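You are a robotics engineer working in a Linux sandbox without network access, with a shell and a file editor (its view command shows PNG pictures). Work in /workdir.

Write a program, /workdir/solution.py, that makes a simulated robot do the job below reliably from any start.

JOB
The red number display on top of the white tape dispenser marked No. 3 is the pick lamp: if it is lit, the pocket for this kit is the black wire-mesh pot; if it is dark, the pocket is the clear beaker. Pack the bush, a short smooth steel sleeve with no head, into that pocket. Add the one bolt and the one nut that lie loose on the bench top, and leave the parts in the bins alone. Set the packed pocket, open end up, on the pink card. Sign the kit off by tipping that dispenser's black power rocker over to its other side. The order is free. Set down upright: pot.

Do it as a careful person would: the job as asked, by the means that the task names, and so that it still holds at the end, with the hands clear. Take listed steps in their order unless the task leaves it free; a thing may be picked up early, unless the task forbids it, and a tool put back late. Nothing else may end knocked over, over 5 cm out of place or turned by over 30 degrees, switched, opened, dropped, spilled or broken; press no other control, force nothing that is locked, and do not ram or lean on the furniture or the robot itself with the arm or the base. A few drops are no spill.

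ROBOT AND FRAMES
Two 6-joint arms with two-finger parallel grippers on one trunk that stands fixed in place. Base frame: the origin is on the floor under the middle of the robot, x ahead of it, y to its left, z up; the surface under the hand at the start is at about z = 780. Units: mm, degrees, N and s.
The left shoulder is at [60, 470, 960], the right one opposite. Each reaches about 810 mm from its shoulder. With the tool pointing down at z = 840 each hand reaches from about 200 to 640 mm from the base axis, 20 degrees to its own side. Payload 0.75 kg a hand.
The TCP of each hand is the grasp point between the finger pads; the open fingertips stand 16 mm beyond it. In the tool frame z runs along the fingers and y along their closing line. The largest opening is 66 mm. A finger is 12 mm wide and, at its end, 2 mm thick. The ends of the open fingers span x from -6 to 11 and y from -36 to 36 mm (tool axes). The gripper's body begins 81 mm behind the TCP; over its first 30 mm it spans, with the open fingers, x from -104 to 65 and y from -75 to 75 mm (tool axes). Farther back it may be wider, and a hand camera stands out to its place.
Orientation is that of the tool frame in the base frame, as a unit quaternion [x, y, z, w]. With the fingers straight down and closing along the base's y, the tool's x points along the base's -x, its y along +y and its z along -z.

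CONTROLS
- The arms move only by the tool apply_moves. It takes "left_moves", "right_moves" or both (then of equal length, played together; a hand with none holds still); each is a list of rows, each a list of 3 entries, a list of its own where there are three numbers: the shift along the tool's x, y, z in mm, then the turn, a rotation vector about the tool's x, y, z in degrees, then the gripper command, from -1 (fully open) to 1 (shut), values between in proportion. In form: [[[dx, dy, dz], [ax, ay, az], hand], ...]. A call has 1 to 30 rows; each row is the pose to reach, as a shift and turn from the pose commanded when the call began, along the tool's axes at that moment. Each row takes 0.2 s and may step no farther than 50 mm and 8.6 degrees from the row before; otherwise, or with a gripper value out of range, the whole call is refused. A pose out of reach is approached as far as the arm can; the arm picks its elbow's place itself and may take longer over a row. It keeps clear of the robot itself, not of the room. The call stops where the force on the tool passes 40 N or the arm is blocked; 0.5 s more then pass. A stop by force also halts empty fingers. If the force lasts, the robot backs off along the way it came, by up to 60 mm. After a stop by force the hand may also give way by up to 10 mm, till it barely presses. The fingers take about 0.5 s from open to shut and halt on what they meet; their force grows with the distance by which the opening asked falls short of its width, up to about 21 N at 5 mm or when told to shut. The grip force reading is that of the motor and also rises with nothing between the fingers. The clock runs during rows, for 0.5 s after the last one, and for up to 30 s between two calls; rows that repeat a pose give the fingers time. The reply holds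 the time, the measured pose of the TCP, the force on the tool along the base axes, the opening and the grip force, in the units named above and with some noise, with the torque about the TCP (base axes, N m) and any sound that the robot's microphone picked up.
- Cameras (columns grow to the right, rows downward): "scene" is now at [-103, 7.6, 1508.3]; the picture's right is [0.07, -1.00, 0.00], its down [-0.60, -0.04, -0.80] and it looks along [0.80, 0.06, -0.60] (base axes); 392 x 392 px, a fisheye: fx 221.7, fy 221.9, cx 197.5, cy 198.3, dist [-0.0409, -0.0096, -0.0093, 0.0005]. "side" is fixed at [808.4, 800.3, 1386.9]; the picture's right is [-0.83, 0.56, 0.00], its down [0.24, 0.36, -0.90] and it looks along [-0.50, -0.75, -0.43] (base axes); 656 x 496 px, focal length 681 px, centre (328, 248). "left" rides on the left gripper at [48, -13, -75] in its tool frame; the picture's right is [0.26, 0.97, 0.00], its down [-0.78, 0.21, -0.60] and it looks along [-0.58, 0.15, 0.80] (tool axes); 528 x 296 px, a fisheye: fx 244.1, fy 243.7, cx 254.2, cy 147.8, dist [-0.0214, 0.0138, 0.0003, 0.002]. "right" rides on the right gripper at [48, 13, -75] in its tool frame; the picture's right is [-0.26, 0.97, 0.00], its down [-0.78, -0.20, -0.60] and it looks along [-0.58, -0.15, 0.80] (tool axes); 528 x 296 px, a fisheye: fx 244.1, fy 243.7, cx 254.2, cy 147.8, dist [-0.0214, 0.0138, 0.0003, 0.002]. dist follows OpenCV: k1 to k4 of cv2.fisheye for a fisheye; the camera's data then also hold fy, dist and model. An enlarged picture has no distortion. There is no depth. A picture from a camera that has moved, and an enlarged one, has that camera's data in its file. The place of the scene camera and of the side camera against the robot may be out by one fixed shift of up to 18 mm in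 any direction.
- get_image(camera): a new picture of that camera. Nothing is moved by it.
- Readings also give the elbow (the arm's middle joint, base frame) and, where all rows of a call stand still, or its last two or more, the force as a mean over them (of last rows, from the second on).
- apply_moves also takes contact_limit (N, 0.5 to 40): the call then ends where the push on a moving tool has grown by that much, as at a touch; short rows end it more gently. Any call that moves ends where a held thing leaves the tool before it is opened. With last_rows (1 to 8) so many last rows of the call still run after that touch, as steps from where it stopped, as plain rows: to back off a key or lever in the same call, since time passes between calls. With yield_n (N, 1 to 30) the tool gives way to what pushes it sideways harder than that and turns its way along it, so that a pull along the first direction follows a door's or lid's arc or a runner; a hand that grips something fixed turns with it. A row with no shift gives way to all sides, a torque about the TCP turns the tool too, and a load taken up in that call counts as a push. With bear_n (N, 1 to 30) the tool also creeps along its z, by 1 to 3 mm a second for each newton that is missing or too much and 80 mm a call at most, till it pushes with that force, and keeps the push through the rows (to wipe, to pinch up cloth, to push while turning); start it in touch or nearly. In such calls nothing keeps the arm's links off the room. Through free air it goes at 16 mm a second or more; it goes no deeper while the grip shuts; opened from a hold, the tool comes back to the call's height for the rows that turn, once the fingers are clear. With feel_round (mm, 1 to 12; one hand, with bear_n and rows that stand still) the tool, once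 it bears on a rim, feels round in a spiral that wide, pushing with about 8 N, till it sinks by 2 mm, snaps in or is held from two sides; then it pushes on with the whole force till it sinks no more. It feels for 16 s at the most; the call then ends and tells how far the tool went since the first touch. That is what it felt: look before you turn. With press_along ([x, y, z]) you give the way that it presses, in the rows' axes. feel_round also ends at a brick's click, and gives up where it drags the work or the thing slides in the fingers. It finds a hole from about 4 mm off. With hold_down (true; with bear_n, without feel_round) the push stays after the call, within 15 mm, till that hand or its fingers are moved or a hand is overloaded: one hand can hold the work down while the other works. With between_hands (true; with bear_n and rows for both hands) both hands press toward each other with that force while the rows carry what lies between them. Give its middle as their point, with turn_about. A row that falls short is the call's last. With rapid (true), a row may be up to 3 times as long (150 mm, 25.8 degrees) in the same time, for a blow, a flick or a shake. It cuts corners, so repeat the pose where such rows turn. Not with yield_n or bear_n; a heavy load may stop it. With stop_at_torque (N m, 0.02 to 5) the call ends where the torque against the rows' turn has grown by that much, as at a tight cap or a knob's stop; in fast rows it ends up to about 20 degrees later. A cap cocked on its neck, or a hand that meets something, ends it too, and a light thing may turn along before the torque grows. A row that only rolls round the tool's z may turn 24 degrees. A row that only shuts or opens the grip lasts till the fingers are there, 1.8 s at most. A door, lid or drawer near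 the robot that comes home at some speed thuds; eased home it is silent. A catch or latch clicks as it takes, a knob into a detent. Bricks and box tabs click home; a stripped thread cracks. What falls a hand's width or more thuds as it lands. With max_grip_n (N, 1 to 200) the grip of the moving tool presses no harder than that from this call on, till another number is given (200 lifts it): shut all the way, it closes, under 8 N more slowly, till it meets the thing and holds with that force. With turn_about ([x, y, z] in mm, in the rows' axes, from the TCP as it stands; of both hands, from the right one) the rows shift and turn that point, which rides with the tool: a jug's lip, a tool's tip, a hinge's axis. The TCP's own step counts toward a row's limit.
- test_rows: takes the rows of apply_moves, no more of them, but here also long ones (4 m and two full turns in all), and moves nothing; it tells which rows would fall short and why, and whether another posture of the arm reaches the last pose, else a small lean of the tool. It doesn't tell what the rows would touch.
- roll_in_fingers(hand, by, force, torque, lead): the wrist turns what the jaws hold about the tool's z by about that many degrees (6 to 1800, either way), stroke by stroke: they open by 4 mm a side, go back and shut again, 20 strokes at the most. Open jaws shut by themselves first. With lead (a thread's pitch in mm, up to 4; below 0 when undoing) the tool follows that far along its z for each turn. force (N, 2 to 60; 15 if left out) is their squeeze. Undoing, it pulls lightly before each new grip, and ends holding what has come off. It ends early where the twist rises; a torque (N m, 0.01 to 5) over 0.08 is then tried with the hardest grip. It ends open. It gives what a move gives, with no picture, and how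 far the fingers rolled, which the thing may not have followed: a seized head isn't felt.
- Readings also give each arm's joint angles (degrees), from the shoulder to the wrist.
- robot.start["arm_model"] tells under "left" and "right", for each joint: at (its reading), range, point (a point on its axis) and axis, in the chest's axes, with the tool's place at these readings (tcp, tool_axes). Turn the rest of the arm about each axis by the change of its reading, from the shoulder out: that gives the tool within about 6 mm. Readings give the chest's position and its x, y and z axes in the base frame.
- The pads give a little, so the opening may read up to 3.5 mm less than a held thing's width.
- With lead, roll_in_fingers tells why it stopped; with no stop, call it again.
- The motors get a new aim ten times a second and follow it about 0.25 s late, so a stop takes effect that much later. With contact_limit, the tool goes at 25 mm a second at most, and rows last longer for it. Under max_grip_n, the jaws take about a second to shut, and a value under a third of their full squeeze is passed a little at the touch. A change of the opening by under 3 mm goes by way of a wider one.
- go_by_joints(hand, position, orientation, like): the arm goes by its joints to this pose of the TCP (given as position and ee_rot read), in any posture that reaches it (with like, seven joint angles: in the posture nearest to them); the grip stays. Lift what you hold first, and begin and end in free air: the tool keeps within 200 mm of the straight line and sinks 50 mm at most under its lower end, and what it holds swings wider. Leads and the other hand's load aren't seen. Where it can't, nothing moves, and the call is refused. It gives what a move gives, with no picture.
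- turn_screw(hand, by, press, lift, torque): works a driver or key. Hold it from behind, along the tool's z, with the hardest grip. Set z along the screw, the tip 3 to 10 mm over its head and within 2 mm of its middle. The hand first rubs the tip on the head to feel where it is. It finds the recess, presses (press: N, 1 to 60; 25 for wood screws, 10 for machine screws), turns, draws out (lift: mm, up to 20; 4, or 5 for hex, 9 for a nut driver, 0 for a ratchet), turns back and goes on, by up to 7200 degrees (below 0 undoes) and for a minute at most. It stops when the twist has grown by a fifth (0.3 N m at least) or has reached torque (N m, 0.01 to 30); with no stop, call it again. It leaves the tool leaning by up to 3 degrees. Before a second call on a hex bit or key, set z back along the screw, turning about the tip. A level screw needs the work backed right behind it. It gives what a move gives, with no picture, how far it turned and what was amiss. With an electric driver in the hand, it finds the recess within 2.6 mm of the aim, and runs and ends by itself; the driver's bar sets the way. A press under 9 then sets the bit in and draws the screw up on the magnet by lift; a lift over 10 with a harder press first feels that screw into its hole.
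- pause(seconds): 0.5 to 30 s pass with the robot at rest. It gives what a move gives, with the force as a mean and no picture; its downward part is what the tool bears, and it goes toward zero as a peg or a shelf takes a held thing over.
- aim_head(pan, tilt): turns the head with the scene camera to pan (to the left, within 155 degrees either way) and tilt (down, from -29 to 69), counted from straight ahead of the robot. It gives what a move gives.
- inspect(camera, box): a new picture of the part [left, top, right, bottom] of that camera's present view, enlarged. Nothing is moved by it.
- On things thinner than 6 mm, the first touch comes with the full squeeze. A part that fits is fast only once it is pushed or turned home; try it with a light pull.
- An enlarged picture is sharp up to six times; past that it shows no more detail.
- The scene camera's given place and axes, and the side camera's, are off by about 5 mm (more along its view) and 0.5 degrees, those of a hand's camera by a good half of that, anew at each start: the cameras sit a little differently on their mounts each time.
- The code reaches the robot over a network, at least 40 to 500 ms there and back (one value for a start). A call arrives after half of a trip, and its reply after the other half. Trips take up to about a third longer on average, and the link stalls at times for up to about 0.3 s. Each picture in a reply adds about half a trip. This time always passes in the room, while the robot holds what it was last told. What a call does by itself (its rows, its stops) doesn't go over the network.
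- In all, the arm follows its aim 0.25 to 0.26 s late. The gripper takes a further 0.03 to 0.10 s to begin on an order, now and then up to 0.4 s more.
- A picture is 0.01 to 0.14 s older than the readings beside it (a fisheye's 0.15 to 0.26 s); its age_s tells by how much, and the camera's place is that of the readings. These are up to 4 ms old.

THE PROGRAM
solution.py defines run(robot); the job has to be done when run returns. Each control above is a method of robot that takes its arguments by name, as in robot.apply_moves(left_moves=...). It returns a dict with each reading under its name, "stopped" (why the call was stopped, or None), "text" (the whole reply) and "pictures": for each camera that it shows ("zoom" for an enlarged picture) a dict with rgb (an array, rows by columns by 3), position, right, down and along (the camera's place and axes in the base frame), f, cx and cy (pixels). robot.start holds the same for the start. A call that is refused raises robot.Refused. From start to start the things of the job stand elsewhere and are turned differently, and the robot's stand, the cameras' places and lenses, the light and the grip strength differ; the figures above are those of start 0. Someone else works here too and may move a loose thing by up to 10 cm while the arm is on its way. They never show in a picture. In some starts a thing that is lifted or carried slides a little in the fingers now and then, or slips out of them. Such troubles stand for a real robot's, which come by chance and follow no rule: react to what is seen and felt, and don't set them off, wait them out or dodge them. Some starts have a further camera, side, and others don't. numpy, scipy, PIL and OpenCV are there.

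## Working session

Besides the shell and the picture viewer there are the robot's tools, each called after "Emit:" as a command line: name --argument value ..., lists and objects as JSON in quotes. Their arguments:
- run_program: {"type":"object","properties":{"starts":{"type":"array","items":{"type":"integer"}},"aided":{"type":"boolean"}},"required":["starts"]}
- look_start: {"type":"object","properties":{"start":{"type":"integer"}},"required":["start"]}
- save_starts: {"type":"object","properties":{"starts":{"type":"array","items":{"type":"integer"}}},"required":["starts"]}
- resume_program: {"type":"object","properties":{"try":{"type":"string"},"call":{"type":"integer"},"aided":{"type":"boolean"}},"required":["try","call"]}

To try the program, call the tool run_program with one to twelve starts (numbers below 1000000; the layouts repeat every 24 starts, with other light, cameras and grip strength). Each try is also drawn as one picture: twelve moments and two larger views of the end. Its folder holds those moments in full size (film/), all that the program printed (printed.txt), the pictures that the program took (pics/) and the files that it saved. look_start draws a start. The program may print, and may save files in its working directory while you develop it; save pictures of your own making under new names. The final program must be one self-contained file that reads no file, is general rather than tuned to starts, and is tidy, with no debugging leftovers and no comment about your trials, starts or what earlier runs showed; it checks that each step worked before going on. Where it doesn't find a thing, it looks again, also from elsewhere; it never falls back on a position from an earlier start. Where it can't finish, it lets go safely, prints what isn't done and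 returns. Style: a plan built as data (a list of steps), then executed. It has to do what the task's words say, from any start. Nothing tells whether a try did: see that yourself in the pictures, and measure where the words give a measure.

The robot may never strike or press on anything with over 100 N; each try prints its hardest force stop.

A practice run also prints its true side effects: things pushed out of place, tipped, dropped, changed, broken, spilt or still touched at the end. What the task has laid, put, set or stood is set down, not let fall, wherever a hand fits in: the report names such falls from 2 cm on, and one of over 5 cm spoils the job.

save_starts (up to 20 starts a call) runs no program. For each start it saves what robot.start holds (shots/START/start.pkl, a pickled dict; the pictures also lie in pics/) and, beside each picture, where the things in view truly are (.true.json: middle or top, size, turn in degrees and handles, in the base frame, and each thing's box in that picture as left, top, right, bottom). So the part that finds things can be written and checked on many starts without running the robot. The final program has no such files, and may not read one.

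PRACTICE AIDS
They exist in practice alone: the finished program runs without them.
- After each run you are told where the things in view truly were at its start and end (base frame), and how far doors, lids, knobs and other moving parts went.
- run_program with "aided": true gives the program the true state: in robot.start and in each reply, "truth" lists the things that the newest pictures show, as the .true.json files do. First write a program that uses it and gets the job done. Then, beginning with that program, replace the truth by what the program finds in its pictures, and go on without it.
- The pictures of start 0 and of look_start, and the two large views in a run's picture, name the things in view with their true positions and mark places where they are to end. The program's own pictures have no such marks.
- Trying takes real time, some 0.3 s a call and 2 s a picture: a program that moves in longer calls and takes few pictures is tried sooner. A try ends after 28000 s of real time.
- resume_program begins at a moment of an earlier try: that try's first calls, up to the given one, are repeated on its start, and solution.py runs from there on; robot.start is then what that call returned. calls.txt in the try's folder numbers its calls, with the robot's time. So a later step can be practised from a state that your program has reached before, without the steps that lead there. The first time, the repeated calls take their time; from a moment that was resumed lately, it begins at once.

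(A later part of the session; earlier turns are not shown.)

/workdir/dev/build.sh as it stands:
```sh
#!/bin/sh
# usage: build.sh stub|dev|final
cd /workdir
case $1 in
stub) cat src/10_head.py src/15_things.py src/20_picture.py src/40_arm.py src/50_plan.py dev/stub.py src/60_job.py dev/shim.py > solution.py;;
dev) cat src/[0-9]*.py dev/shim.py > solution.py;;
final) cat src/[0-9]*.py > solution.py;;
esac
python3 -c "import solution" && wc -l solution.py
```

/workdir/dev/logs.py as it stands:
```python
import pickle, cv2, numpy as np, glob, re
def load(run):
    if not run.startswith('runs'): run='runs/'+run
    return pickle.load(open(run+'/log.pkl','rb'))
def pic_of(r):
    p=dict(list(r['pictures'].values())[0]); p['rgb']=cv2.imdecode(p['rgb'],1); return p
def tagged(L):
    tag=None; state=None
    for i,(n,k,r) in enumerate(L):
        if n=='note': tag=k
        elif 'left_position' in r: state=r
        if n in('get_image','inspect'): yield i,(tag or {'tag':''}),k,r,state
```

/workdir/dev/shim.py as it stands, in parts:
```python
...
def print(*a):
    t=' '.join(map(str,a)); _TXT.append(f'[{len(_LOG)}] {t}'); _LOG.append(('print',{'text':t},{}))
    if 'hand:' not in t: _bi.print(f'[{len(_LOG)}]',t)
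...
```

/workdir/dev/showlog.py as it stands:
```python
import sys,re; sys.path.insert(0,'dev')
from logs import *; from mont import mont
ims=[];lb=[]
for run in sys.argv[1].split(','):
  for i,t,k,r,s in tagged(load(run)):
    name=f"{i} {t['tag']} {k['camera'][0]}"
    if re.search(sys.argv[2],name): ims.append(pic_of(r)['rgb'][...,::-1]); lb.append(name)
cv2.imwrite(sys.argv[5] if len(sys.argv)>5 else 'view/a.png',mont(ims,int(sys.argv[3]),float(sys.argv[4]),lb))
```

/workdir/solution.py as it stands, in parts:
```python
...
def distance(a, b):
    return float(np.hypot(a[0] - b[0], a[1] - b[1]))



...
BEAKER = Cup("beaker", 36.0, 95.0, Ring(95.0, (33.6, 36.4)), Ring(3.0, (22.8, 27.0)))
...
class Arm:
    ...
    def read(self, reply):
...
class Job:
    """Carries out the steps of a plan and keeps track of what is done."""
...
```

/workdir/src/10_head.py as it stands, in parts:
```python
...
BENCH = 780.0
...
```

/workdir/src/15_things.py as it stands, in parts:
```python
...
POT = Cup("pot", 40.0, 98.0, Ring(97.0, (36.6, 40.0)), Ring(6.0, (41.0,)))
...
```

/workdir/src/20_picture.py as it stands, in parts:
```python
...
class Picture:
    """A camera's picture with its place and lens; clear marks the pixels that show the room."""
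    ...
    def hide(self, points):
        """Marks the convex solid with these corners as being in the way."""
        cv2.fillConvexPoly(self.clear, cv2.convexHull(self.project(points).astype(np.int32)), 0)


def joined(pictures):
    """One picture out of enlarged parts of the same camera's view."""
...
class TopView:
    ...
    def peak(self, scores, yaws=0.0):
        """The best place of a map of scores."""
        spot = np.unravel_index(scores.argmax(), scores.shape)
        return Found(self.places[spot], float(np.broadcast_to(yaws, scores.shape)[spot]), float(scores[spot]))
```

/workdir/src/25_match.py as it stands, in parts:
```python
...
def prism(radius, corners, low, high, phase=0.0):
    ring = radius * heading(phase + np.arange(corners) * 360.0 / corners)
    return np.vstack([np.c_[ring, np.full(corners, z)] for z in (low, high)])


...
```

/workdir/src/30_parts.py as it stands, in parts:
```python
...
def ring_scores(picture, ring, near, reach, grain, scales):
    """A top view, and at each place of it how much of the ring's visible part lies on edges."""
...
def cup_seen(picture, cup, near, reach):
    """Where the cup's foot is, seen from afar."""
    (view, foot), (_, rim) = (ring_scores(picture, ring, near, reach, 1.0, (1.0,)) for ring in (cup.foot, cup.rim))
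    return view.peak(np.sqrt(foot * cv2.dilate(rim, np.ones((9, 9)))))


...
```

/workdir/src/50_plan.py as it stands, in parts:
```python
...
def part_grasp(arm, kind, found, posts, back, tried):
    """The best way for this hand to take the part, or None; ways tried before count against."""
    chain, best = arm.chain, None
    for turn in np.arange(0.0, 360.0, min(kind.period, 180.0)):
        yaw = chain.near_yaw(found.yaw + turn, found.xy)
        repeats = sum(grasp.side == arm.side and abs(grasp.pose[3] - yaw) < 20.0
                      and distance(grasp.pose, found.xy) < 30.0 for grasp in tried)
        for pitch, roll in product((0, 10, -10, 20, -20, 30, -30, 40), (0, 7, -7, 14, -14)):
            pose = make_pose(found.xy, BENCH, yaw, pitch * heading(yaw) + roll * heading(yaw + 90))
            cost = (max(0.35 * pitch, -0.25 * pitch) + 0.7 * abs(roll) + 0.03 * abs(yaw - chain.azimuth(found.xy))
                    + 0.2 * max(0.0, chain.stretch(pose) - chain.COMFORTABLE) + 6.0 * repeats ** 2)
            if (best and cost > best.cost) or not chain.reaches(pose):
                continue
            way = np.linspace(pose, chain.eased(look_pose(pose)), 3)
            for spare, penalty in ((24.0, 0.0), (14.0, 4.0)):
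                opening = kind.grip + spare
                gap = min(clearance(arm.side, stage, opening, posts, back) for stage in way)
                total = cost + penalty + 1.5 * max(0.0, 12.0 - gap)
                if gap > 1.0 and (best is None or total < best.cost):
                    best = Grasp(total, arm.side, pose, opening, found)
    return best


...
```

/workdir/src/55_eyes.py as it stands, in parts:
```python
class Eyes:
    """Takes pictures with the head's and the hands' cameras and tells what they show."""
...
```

View /workdir/view/a.png

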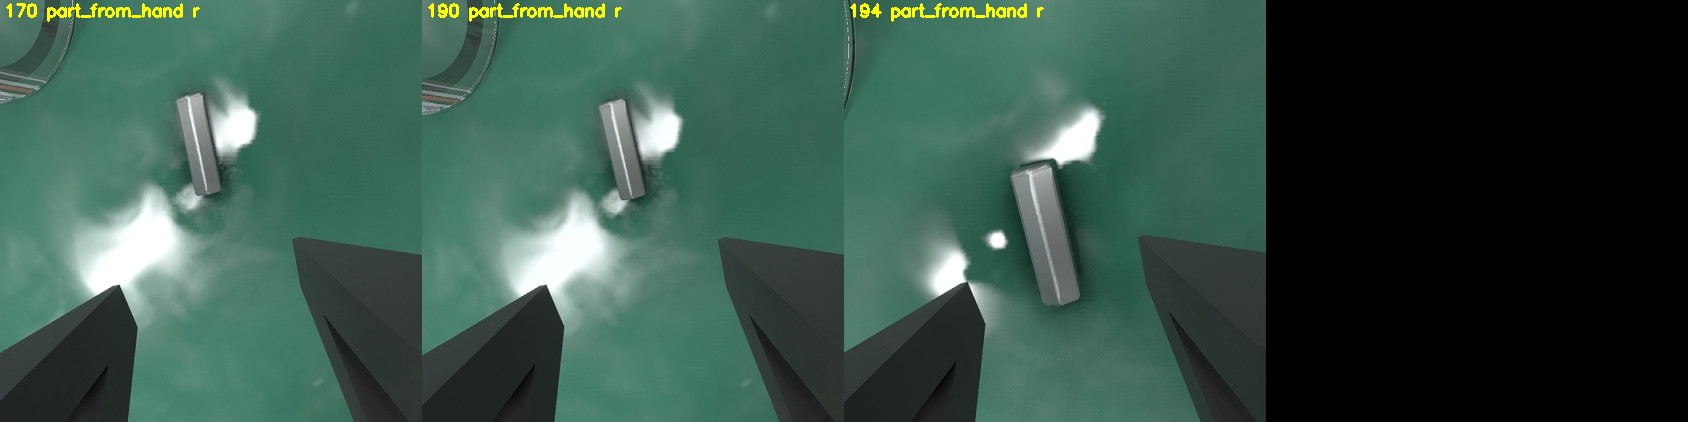

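```bash
cd /workdir; python3 - <<'E'
def sub(f,a,b):
    s=open(f).read(); assert s.count(a)==1,(f,a,s.count(a)); open(f,'w').write(s.replace(a,b))
sub('src/50_plan.py','''        repeats = sum(grasp.side == arm.side and abs(grasp.pose[3] - yaw) < 20.0
                      and distance(grasp.pose, found.xy) < 30.0 for grasp in tried)
''','''        earlier = [grasp.pose for grasp in tried if grasp.side == arm.side
                   and abs(grasp.pose[3] - yaw) < 20.0 and distance(grasp.pose, found.xy) < 30.0]
''')
sub('src/50_plan.py','''            cost = (max(0.35 * pitch''','''            repeats = sum(1.0 if distance(pose[4:], other[4:]) < 8.0 else 0.5 for other in earlier)
            cost = (max(0.35 * pitch''')
E
cat > dev/beakerhook.py <<'E'

_lo=Job.look_over
def _look_over(self):
    _lo(self); self.pocket=BEAKER
Job.look_over=_look_over
E
dev/build.sh dev; cat dev/beakerhook.py >> solution.py; python3 -c "import solution"
```

```text
1454 solution.py
```

Emit:
run_program --starts '[74,71]' --aided true

```text
start 74: the program ran to its end; ended at 335 s after 198 calls; force stops 0; side effects: beaker was pushed out of place; picture: runs/024_start74/film.png
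truly, at the start (base frame, mm): steel spacer middle [396.0, -438.0, 785.0], turned -20.0 degrees; pen pot middle [459.0, -219.0, 829.0], turned -10.0 degrees; bolt middle [339.0, -264.0, 789.0], turned -107.0 degrees; nut middle [373.0, -353.0, 784.0], turned -23.0 degrees; index card middle [441.0, -29.0, 781.0], turned 96.0 degrees; third dispenser power switch middle [648.0, 229.0, 939.0], turned to 7.0 degrees (shut -7.0, open 7.0)
truly, at the end (base frame, mm): steel spacer middle [452.0, -46.0, 791.0], turned 26.0 degrees; pen pot middle [459.0, -219.0, 829.0], turned -10.0 degrees; bolt middle [444.0, -28.0, 795.0], turned -130.0 degrees; nut middle [373.0, -353.0, 784.0], turned -23.0 degrees; index card middle [441.0, -29.0, 781.0], turned 96.0 degrees; third dispenser power switch middle [648.0, 229.0, 939.0], turned to 7.0 degrees (shut -7.0, open 7.0)
truly, parts that move: third dispenser power switch turns from -7 (shut) to 7 (open) degrees: 7 at the start, 7 to 7 on the way, 7 at the end; pressure roller wheel turns from 0 (shut) to 360 (open) degrees: 1.3 at the start, 1.3 to 1.3 on the way, 1.3 at the end; third dispenser mode switch turns from -7 (shut) to 7 (open) degrees: -7 at the start, -7 to -7 on the way, -7 at the end; third dispenser reel hub turns from 0 (shut) to 360 (open) degrees: 0 at the start, 0 to 0 on the way, 0 at the end; third dispenser roller knob turns from -70 (shut) to 70 (open) degrees: 70 at the start, 70 to 70 on the way, 70 at the end; third dispenser long length key slides from 0 (shut) to 2 (open) mm: -0 at the start, -0 to -0 on the way, -0 at the end; third dispenser feed key slides from 0 (shut) to 2 (open) mm: -0 at the start, -0 to -0 on the way, -0 at the end
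[37] setback: the nut is not where it was seen
[232] setback: the beaker does not stand where it was set down
[328] not done: setting the beaker on the card, tipping the rocker

start 71: the program ran to its end; ended at 817 s after 411 calls; force stops 0; side effects: beaker was pushed out of place; picture: runs/024_start71/film.png
truly, at the start (base frame, mm): steel spacer middle [338.0, -278.0, 785.0], turned 117.0 degrees; pen pot middle [403.0, -144.0, 829.0], turned 86.0 degrees; bolt middle [407.0, -23.0, 789.0], turned -94.0 degrees; nut middle [286.0, -230.0, 784.0], turned -56.0 degrees; index card middle [348.0, 40.0, 781.0], turned -89.0 degrees; third dispenser power switch middle [648.0, 279.0, 939.0], turned to 7.0 degrees (shut -7.0, open 7.0)
truly, at the end (base frame, mm): steel spacer middle [347.0, 44.0, 796.0], turned 42.0 degrees; pen pot middle [362.0, -70.0, 829.0], turned 56.0 degrees; bolt middle [411.0, -22.0, 789.0], turned -92.0 degrees; nut middle [331.0, 33.0, 790.0], turned -55.0 degrees; index card middle [349.0, 36.0, 781.0], turned -91.0 degrees; third dispenser power switch middle [648.0, 279.0, 939.0], turned to 7.0 degrees (shut -7.0, open 7.0)
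truly, parts that move: third dispenser power switch turns from -7 (shut) to 7 (open) degrees: 7 at the start, 7 to 7 on the way, 7 at the end; pressure roller wheel turns from 0 (shut) to 360 (open) degrees: 1.3 at the start, 1.3 to 1.3 on the way, 1.3 at the end; third dispenser mode switch turns from -7 (shut) to 7 (open) degrees: -7 at the start, -7 to -7 on the way, -7 at the end; third dispenser reel hub turns from 0 (shut) to 360 (open) degrees: 0 at the start, 0 to 0 on the way, 0 at the end; third dispenser long length key slides from 0 (shut) to 2 (open) mm: -0 at the start, -0 to -0 on the way, -0 at the end; third dispenser short length key slides from 0 (shut) to 2 (open) mm: -0 at the start, -0 to -0 on the way, -0 at the end; third dispenser tab length key slides from 0 (shut) to 2 (open) mm: -0 at the start, -0 to -0 on the way, -0 at the end; third dispenser feed key slides from 0 (shut) to 2 (open) mm: -0 at the start, -0 to -0 on the way, -0 at the end
[160] setback: the bolt is not in the right hand
[213] setback: the beaker does not stand where it was set down
[231] setback: the beaker is not where it was seen
[249] setback: the beaker is not where it was seen
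[267] setback: the beaker is not where it was seen
[285] setback: the beaker is not where it was seen
[305] setback: the nut is not where it was seen
[326] setback: the beaker is not where it was seen
[345] setback: the beaker is not where it was seen
[364] setback: the beaker is not where it was seen
[383] setback: the beaker is not where it was seen
[402] setback: the beaker is not where it was seen
[421] setback: the beaker is not where it was seen
[440] setback: the beaker is not where it was seen
[459] setback: the beaker is not where it was seen
[478] setback: the beaker is not where it was seen
[497] setback: the beaker is not where it was seen
[516] setback: the beaker is not where it was seen
[535] setback: the beaker is not where it was seen
[554] setback: the beaker is not where it was seen
[573] setback: the beaker is not where it was seen
[592] setback: the beaker is not where it was seen
[611] setback: the beaker is not where it was seen
[613] not done: packing the bolt, setting the beaker on the card, tipping the rocker
```

```bash
cd /workdir; grep -vE "mouth_seen|rocker_|mount_error|calibrate|seek the|things_from" runs/024_start74/trace.txt | cut -c1-300 | sed 's/, 0.0, / /g'; grep -c "seek the" runs/024_start74/trace.txt; python3 dev/showlog.py 024_start74 '^(3[0-6]) part|steel|way_to|stands' 4 0.7
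```

```text
   [25] survey [242.0, 647.0, [667.0, 216.0], True, {'card': [[454.0, -44.0], 96.0, 1.0], 'pot': [[473.0, -239.0] 0.39], 'beaker': [[453.0, -524.0] 0.39], 'nut': [[383.3, -375.0], 10.81, 0.6], 'bolt': [[349.3, -285.0], -107.59, 0.52], 'bush': [[406.7, -460.7], -22.5, 0.4]}]
[26] right hand: take the nut
   [31] part_from_hand [[344.0, -358.3], 34.59, 0.37]
   [35] part_from_hand None
[36] setback: the nut is not where it was seen
   [49] survey [244.0, 648.0, [668.0, 217.0], True, {'card': [[454.0, -44.0], 96.0, 1.0], 'pot': [[474.0, -238.0] 0.39], 'beaker': [[453.0, -523.0] 0.39], 'bolt': [[350.0, -283.7], -107.59, 0.53], 'bush': [[407.0, -459.7], -21.25, 0.39]}]
[50] right hand: check the nut
   [55] cup_from_hand [445.0, -502.2]
   [58] steel_inside 145.92
   [70] survey [240.0, 644.0, [664.0, 215.0], True, {'card': [[452.0, -46.0], 96.0, 1.0], 'pot': [[472.0, -240.0] 0.39], 'beaker': [[452.0, -525.0] 0.39], 'bolt': [[348.3, -285.0], -107.59, 0.54], 'bush': [[405.7, -461.7], -22.5, 0.42]}]
[71] right hand: take the bolt
   [76] part_from_hand [[342.0, -264.0], -286.21, 0.46]
   [80] part_from_hand [[339.0, -262.0], -287.59, 0.41]
   [88] part_from_hand [[335.7, -270.6], -286.21, 0.32]
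   [97] part_from_hand [[338.7, -260.9], -287.59, 0.35]
   [106] part_from_hand [[337.0, -264.6], -288.97, 0.32]
[110] right hand: pack the bolt
   [116] cup_from_hand [445.6, -505.0]
   [122] cup_from_hand [440.8, -502.6]
[132] right hand: check the bolt
   [138] cup_from_hand [443.1, -503.5]
   [141] steel_inside 547.84
[142] right hand: take the bush
   [147] part_from_hand [[401.7, -440.0], -20.0, 0.56]
   [151] part_from_hand [[399.7, -438.3], -20.0, 0.53]
   [159] part_from_hand [[398.7, -437.3], -20.0, 0.3]
[163] right hand: pack the bush
   [169] cup_from_hand [443.2, -505.8]
   [174] cup_from_hand [440.8, -504.2]
[184] right hand: check the bush
   [190] cup_from_hand [443.6, -503.3]
   [193] steel_inside 608.64
[194] right hand: carry the beaker
   [200] cup_from_hand [441.6, -506.6]
   [206] cup_from_hand [440.0, -505.0]
   [220] foot_seen [[461.0, -60.0] 0.02]
   [221] way_to_card [-0.0, 0.0]
[231] setback: the beaker does not stand where it was set down
   [242] survey [242.0, 646.0, [666.0, 216.0], True, {'card': [[454.0, -44.0], 96.0, 0.93], 'pot': [[473.0, -239.0] 0.4]}]
   [326] survey [244.0, 648.0, [668.0, 217.0], True, {'card': [[454.0, -44.0], 96.0, 0.92], 'pot': [[474.0, -238.0] 0.39], 'beaker': [[474.0, -209.0] 0.26]}]
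[327] not done: setting the beaker on the card, tipping the rocker
14
```

View /workdir/view/a.png

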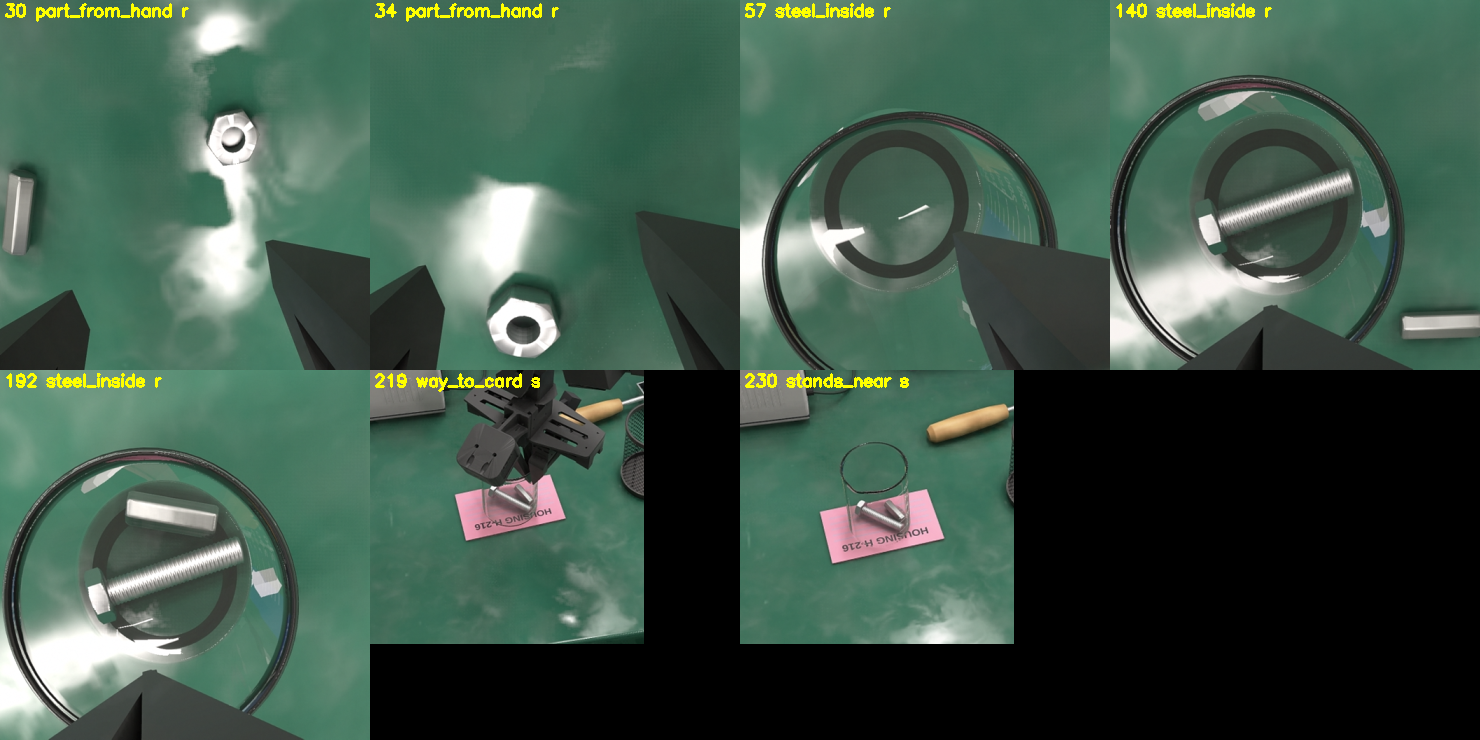

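```bash
cd /workdir; grep -vE "rocker_|mount_error|calibrate|seek the|things_from|cup_from" runs/024_start71/trace.txt | cut -c1-260 | sed 's/, 0.0, / /g' | head -48; python3 dev/showlog.py 024_start71 '^(14[0-9]|15[0-9]) part|steel|way_to|stands|^(22[0-9]) cup|^(22[01]) surv' 4 0.7
```

```text
   [25] survey [250.0, 641.0, [661.0, 282.0], True, {'card': [[364.0, 44.0], 92.0, 1.03], 'pot': [[414.0, -140.0] 0.38], 'beaker': [[458.0, -344.0] 0.32], 'nut': [[302.7, -227.7], 6.49, 0.63], 'bolt': [[423.0, -20.7], -93.79, 0.6], 'bush': [[355.0,
[26] right hand: take the nut
   [31] part_from_hand [[283.4, -227.7], 2.16, 0.73]
   [35] part_from_hand [[284.7, -230.4], 2.16, 0.66]
   [43] part_from_hand [[285.7, -231.4], 2.16, 0.68]
[47] right hand: pack the nut
   [52] mouth_seen [[442.0, -346.4] 0.4]
   [57] mouth_seen [[441.2, -347.2] 0.29]
[67] right hand: check the nut
   [72] mouth_seen [[443.0, -345.0] 0.47]
   [76] steel_inside 472.32
[77] right hand: take the bush
   [83] part_from_hand [[336.0, -275.0], -65.0, 0.73]
   [87] part_from_hand [[337.3, -277.3], -65.0, 0.72]
   [95] part_from_hand [[338.3, -278.3], -65.0, 0.71]
[99] right hand: pack the bush
   [104] mouth_seen [[442.0, -345.6] 0.36]
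   [109] mouth_seen [[441.2, -347.2] 0.28]
[120] right hand: check the bush
   [125] mouth_seen [[441.0, -342.6] 0.44]
   [129] steel_inside 565.76
[130] right hand: take the bolt
   [136] part_from_hand [[404.7, -23.0], -93.79, 0.51]
   [140] part_from_hand [[406.7, -25.0], -93.79, 0.4]
   [148] part_from_hand [[402.7, -31.3], -95.17, 0.47]
   [157] part_from_hand [[405.7, -27.0], -95.17, 0.4]
[159] setback: the bolt is not in the right hand
   [172] survey [252.0, 645.0, [665.0, 284.0], True, {'card': [[366.0, 46.0], 92.0, 1.02], 'pot': [[372.0, -89.0] 0.38], 'beaker': [[459.0, -340.0] 0.27], 'bolt': [[429.0, -18.7], -89.66, 0.58]}]
[173] right hand: carry the beaker
   [178] mouth_seen [[439.8, -344.8] 0.39]
   [183] mouth_seen [[439.8, -347.2] 0.31]
   [198] foot_seen [[374.0, 53.0] 0.05]
   [199] way_to_card [-8.0, -7.0]
[212] setback: the beaker does not stand where it was set down
   [223] survey [248.0, 639.0, [659.0, 280.0], True, {'card': [[362.0, 38.0], 88.0, 0.98], 'pot': [[369.0, -67.0] 0.37], 'beaker': [[303.0, -63.0] 0.27], 'bolt': [[424.7, -20.7], -91.72, 0.34]}]
[224] left hand: carry the beaker
   [229] mouth_seen [[347.8, 39.4] 0.3]
[230] setback: the beaker is not where it was seen
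   [242] survey [250.0, 641.0, [661.0, 282.0], True, {'card': [[364.0, 40.0], 88.0, 0.98], 'pot': [[372.0, -65.0] 0.37], 'beaker': [[308.0, -53.0] 0.27]}]
[243] right hand: check the bolt
   [247] mouth_seen [[357.6, -69.0] 0.35]
[248] setback: the beaker is not where it was seen
   [260] survey [252.0, 645.0, [665.0, 284.0], True, {'card': [[366.0, 40.0], 88.0, 0.98], 'pot': [[374.0, -64.0] 0.37], 'beaker': [[312.0, -49.0] 0.28], 'nut': [[351.0, 38.0] 0.33]}]
[261] right hand: check the bolt
   [265] mouth_seen [[358.4, -68.2] 0.32]
[266] setback: the beaker is not where it was seen
   [278] survey [248.0, 639.0, [659.0, 280.0], True, {'card': [[362.0, 38.0], 88.0, 0.98], 'pot': [[378.0, -67.0] 0.37], 'beaker': [[304.0, -65.0] 0.27]}]
[279] right hand: check the bolt
```

View /workdir/view/a.png

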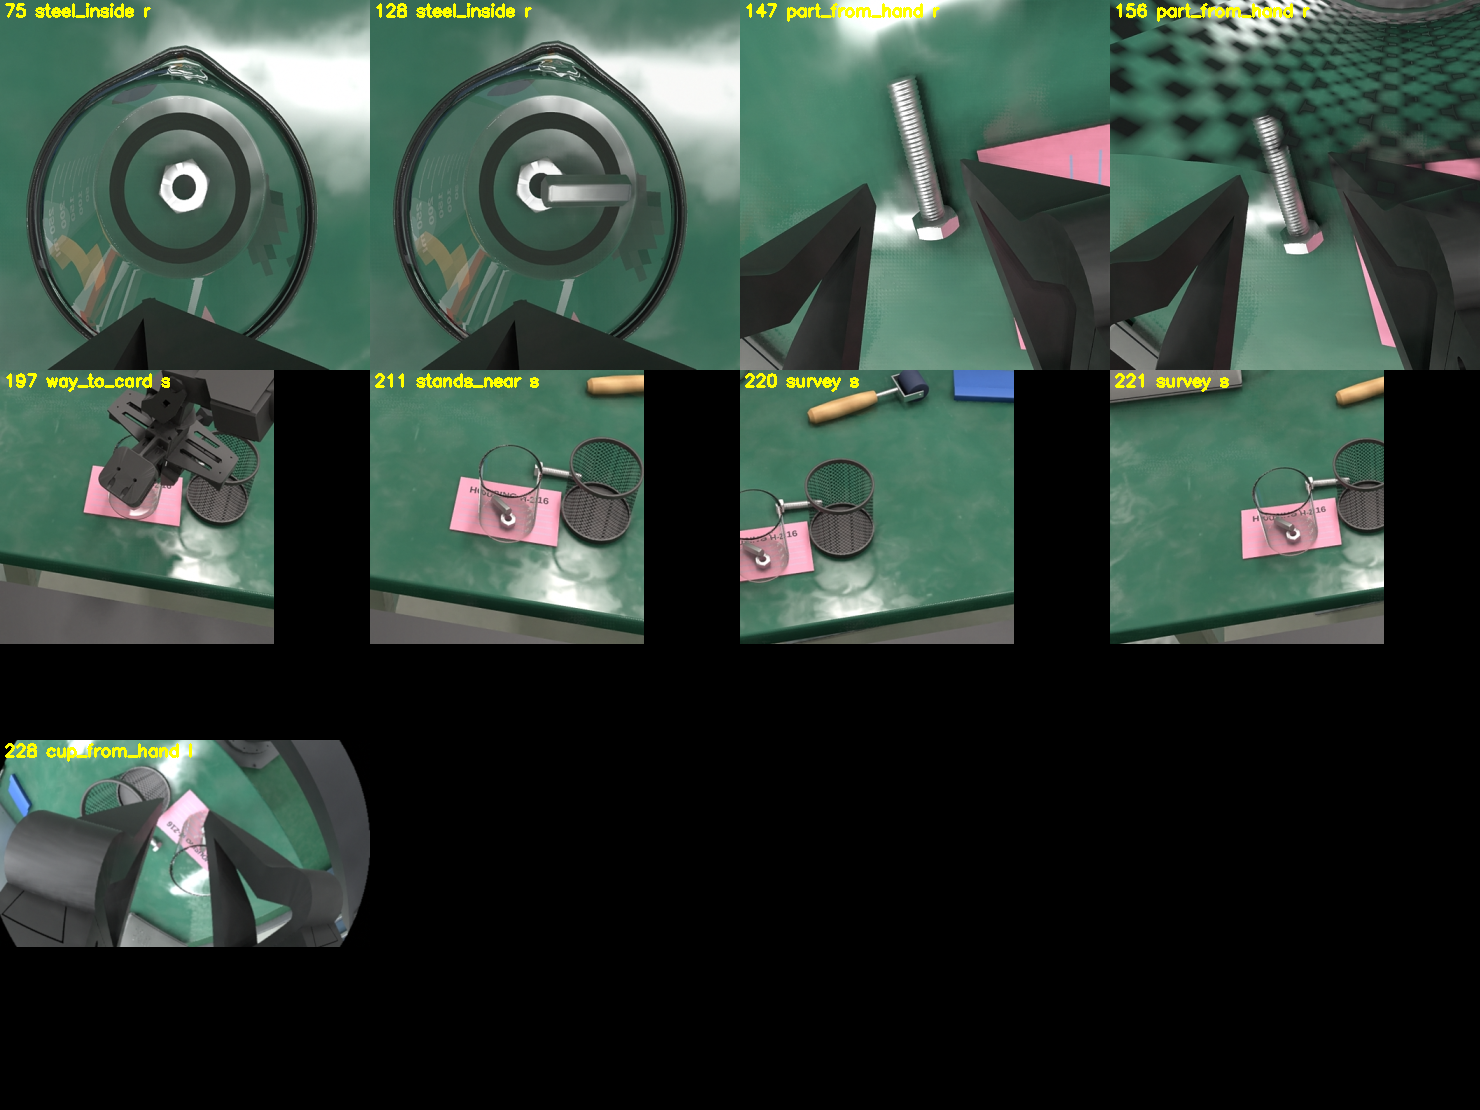

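```bash
cd /workdir; cat > dev/t30.py <<'E'
import sys,copy; sys.path.insert(0,'dev')
from logs import *
exec(''.join(open(f).read() for f in sorted(glob.glob('src/[0-9]*.py'))))
cv2.setNumThreads(1)
for run in sys.argv[1].split(','):
    L=load(run); n=0
    for i,(nm,k,r) in enumerate(L):
        if nm=='result' and k['name']=='survey':
            n+=1
            if n>int(sys.argv[2]): break
            pic=joined([Picture(pic_of(L[j][2])) for j in range(i-5,i)])
            mid,half=np.mean(Eyes.SPOTS,0),np.ptp(Eyes.SPOTS,axis=0)/2+108
            pot=cup_seen(pic,POT,mid,half)
            pic.hide(prism(POT.radius+3,16,BENCH,BENCH+POT.height)+np.r_[pot.xy,0])
            (v,foot),(_,rim)=(ring_scores(pic,g,mid,half,1.,(1.,)) for g in(BEAKER.foot,BEAKER.rim))
            rim=cv2.dilate(rim,np.ones((3,3))); footd=cv2.dilate(foot,np.ones((9,9)))
            out=[]
            sc=np.sqrt(rim*np.maximum(footd,.15))
            for _ in range(2):
                f=v.peak(sc); j=np.unravel_index(sc.argmax(),sc.shape); out.append(f'{f.xy} s{f.score:.2f} rim{rim[j]:.2f} foot{footd[j]:.2f}')
                sc[np.linalg.norm(v.places-f.xy,axis=-1)<25]=0
            print(run,i,*out,sep=' | ')
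E
(python3 dev/t30.py 024_start71,024_start74 6 > /tmp/a & python3 dev/t30.py 023_start79,023_start78,023_start77,023_start76,023_start75,022_start73,022_start69,020_start68,020_start66,019_start62,019_start61,019_start59 1 >/tmp/b; wait; cat /tmp/a /tmp/b)
```

```text
024_start71 | 25 | [ 458. -345.] s0.32 rim0.35 foot0.30 | [578. 244.] s0.17 rim0.20 foot0.00
024_start71 | 172 | [ 458. -342.] s0.27 rim0.34 foot0.21 | [300. -76.] s0.20 rim0.26 foot0.11
024_start71 | 223 | [351.  36.] s0.24 rim0.37 foot0.10 | [612. 330.] s0.20 rim0.26 foot0.02
024_start71 | 242 | [353.  37.] s0.23 rim0.37 foot0.10 | [264. -57.] s0.18 rim0.21 foot0.05
024_start71 | 260 | [355.  39.] s0.24 rim0.38 foot0.12 | [303.  -7.] s0.18 rim0.21 foot0.05
024_start71 | 278 | [303. -62.] s0.24 rim0.28 foot0.21 | [351.  36.] s0.24 rim0.39 foot0.10
024_start74 | 25 | [ 454. -528.] s0.39 rim0.39 foot0.38 | [ 386. -203.] s0.19 rim0.23 foot0.03
024_start74 | 49 | [ 454. -527.] s0.39 rim0.39 foot0.38 | [ 389. -202.] s0.20 rim0.25 foot0.02
024_start74 | 70 | [ 453. -529.] s0.39 rim0.40 foot0.38 | [ 384. -207.] s0.19 rim0.25 foot0.03
024_start74 | 242 | [456. -44.] s0.22 rim0.33 foot0.01 | [ 388. -200.] s0.19 rim0.24 foot0.01
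024_start74 | 326 | [457. -43.] s0.22 rim0.33 foot0.02 | [ 389. -200.] s0.19 rim0.25 foot0.02
023_start79 | 26 | [ 436. -312.] s0.28 rim0.31 foot0.25 | [379.  -8.] s0.18 rim0.22 foot0.02
023_start78 | 26 | [ 446. -206.] s0.41 rim0.40 foot0.41 | [395.  48.] s0.19 rim0.25 foot0.01
023_start77 | 26 | [ 493. -388.] s0.31 rim0.34 foot0.28 | [399.   9.] s0.19 rim0.23 foot0.12
023_start76 | 25 | [ 448. -471.] s0.43 rim0.44 foot0.43 | [ 401. -288.] s0.21 rim0.29 foot0.00
023_start75 | 25 | [ 450. -446.] s0.39 rim0.41 foot0.37 | [398. -63.] s0.19 rim0.25 foot0.02
022_start73 | 26 | [ 497. -241.] s0.35 rim0.36 foot0.35 | [388.   6.] s0.19 rim0.25 foot0.01
022_start69 | 25 | [ 463. -412.] s0.30 rim0.33 foot0.28 | [398. -91.] s0.20 rim0.26 foot0.01
020_start68 | 26 | [ 439. -176.] s0.37 rim0.39 foot0.35 | [353.  28.] s0.19 rim0.24 foot0.01
020_start66 | 26 | [ 457. -168.] s0.38 rim0.38 foot0.38 | [384.  20.] s0.18 rim0.23 foot0.00
019_start62 | 26 | [ 436. -175.] s0.34 rim0.36 foot0.31 | [598. 367.] s0.18 rim0.21 foot0.00
019_start61 | 26 | [ 429. -402.] s0.32 rim0.35 foot0.29 | [592. 361.] s0.18 rim0.23 foot0.00
019_start59 | 25 | [ 499. -370.] s0.29 rim0.30 foot0.29 | [375. -57.] s0.18 rim0.22 foot0.08
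```

```bash
cd /workdir && ls src dev && cat dev/build.sh && wc -l src/*.py
```

```text
dev:
arm0.py
beakerhook.py
build.sh
lib.py
lint.py
logs.py
mem.py
mkdata.py
mont.py
mover.py
moves.py
packs.py
plantest.py
prehook.py
probe3.py
probe4.py
probe5.py
probe6.py
shim.py
showlog.py
showpics.py
stub.py
sv.py
sysid.py
t1.py
t10.py
t11.py
t12.py
t13.py
t14.py
t15.py
t16.py
t17.py
t18.py
t19.py
t2.py
t20.py
t21.py
t22.py
t23.py
t24.py
t25.py
t26.py
t27.py
t28.py
t29.py
t3.py
t30.py
t4.py
t5.py
t6.py
t7.py
t8.py
t9.py
takes.py
track.py
vis.py

src:
10_head.py
15_things.py
20_picture.py
25_match.py
30_parts.py
32_panel.py
40_arm.py
50_plan.py
52_fingers.py
55_eyes.py
60_job.py
#!/bin/sh
# usage: build.sh stub|dev|final
cd /workdir
case $1 in
stub) cat src/10_head.py src/15_things.py src/20_picture.py src/40_arm.py src/50_plan.py dev/stub.py src/60_job.py dev/shim.py > solution.py;;
dev) cat src/[0-9]*.py dev/shim.py > solution.py;;
final) cat src/[0-9]*.py > solution.py;;
esac
python3 -c "import solution" && wc -l solution.py
   44 src/10_head.py
   26 src/15_things.py
  124 src/20_picture.py
   63 src/25_match.py
  155 src/30_parts.py
   52 src/32_panel.py
  224 src/40_arm.py
  300 src/50_plan.py
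   23 src/52_fingers.py
   99 src/55_eyes.py
  302 src/60_job.py
 1412 total
```

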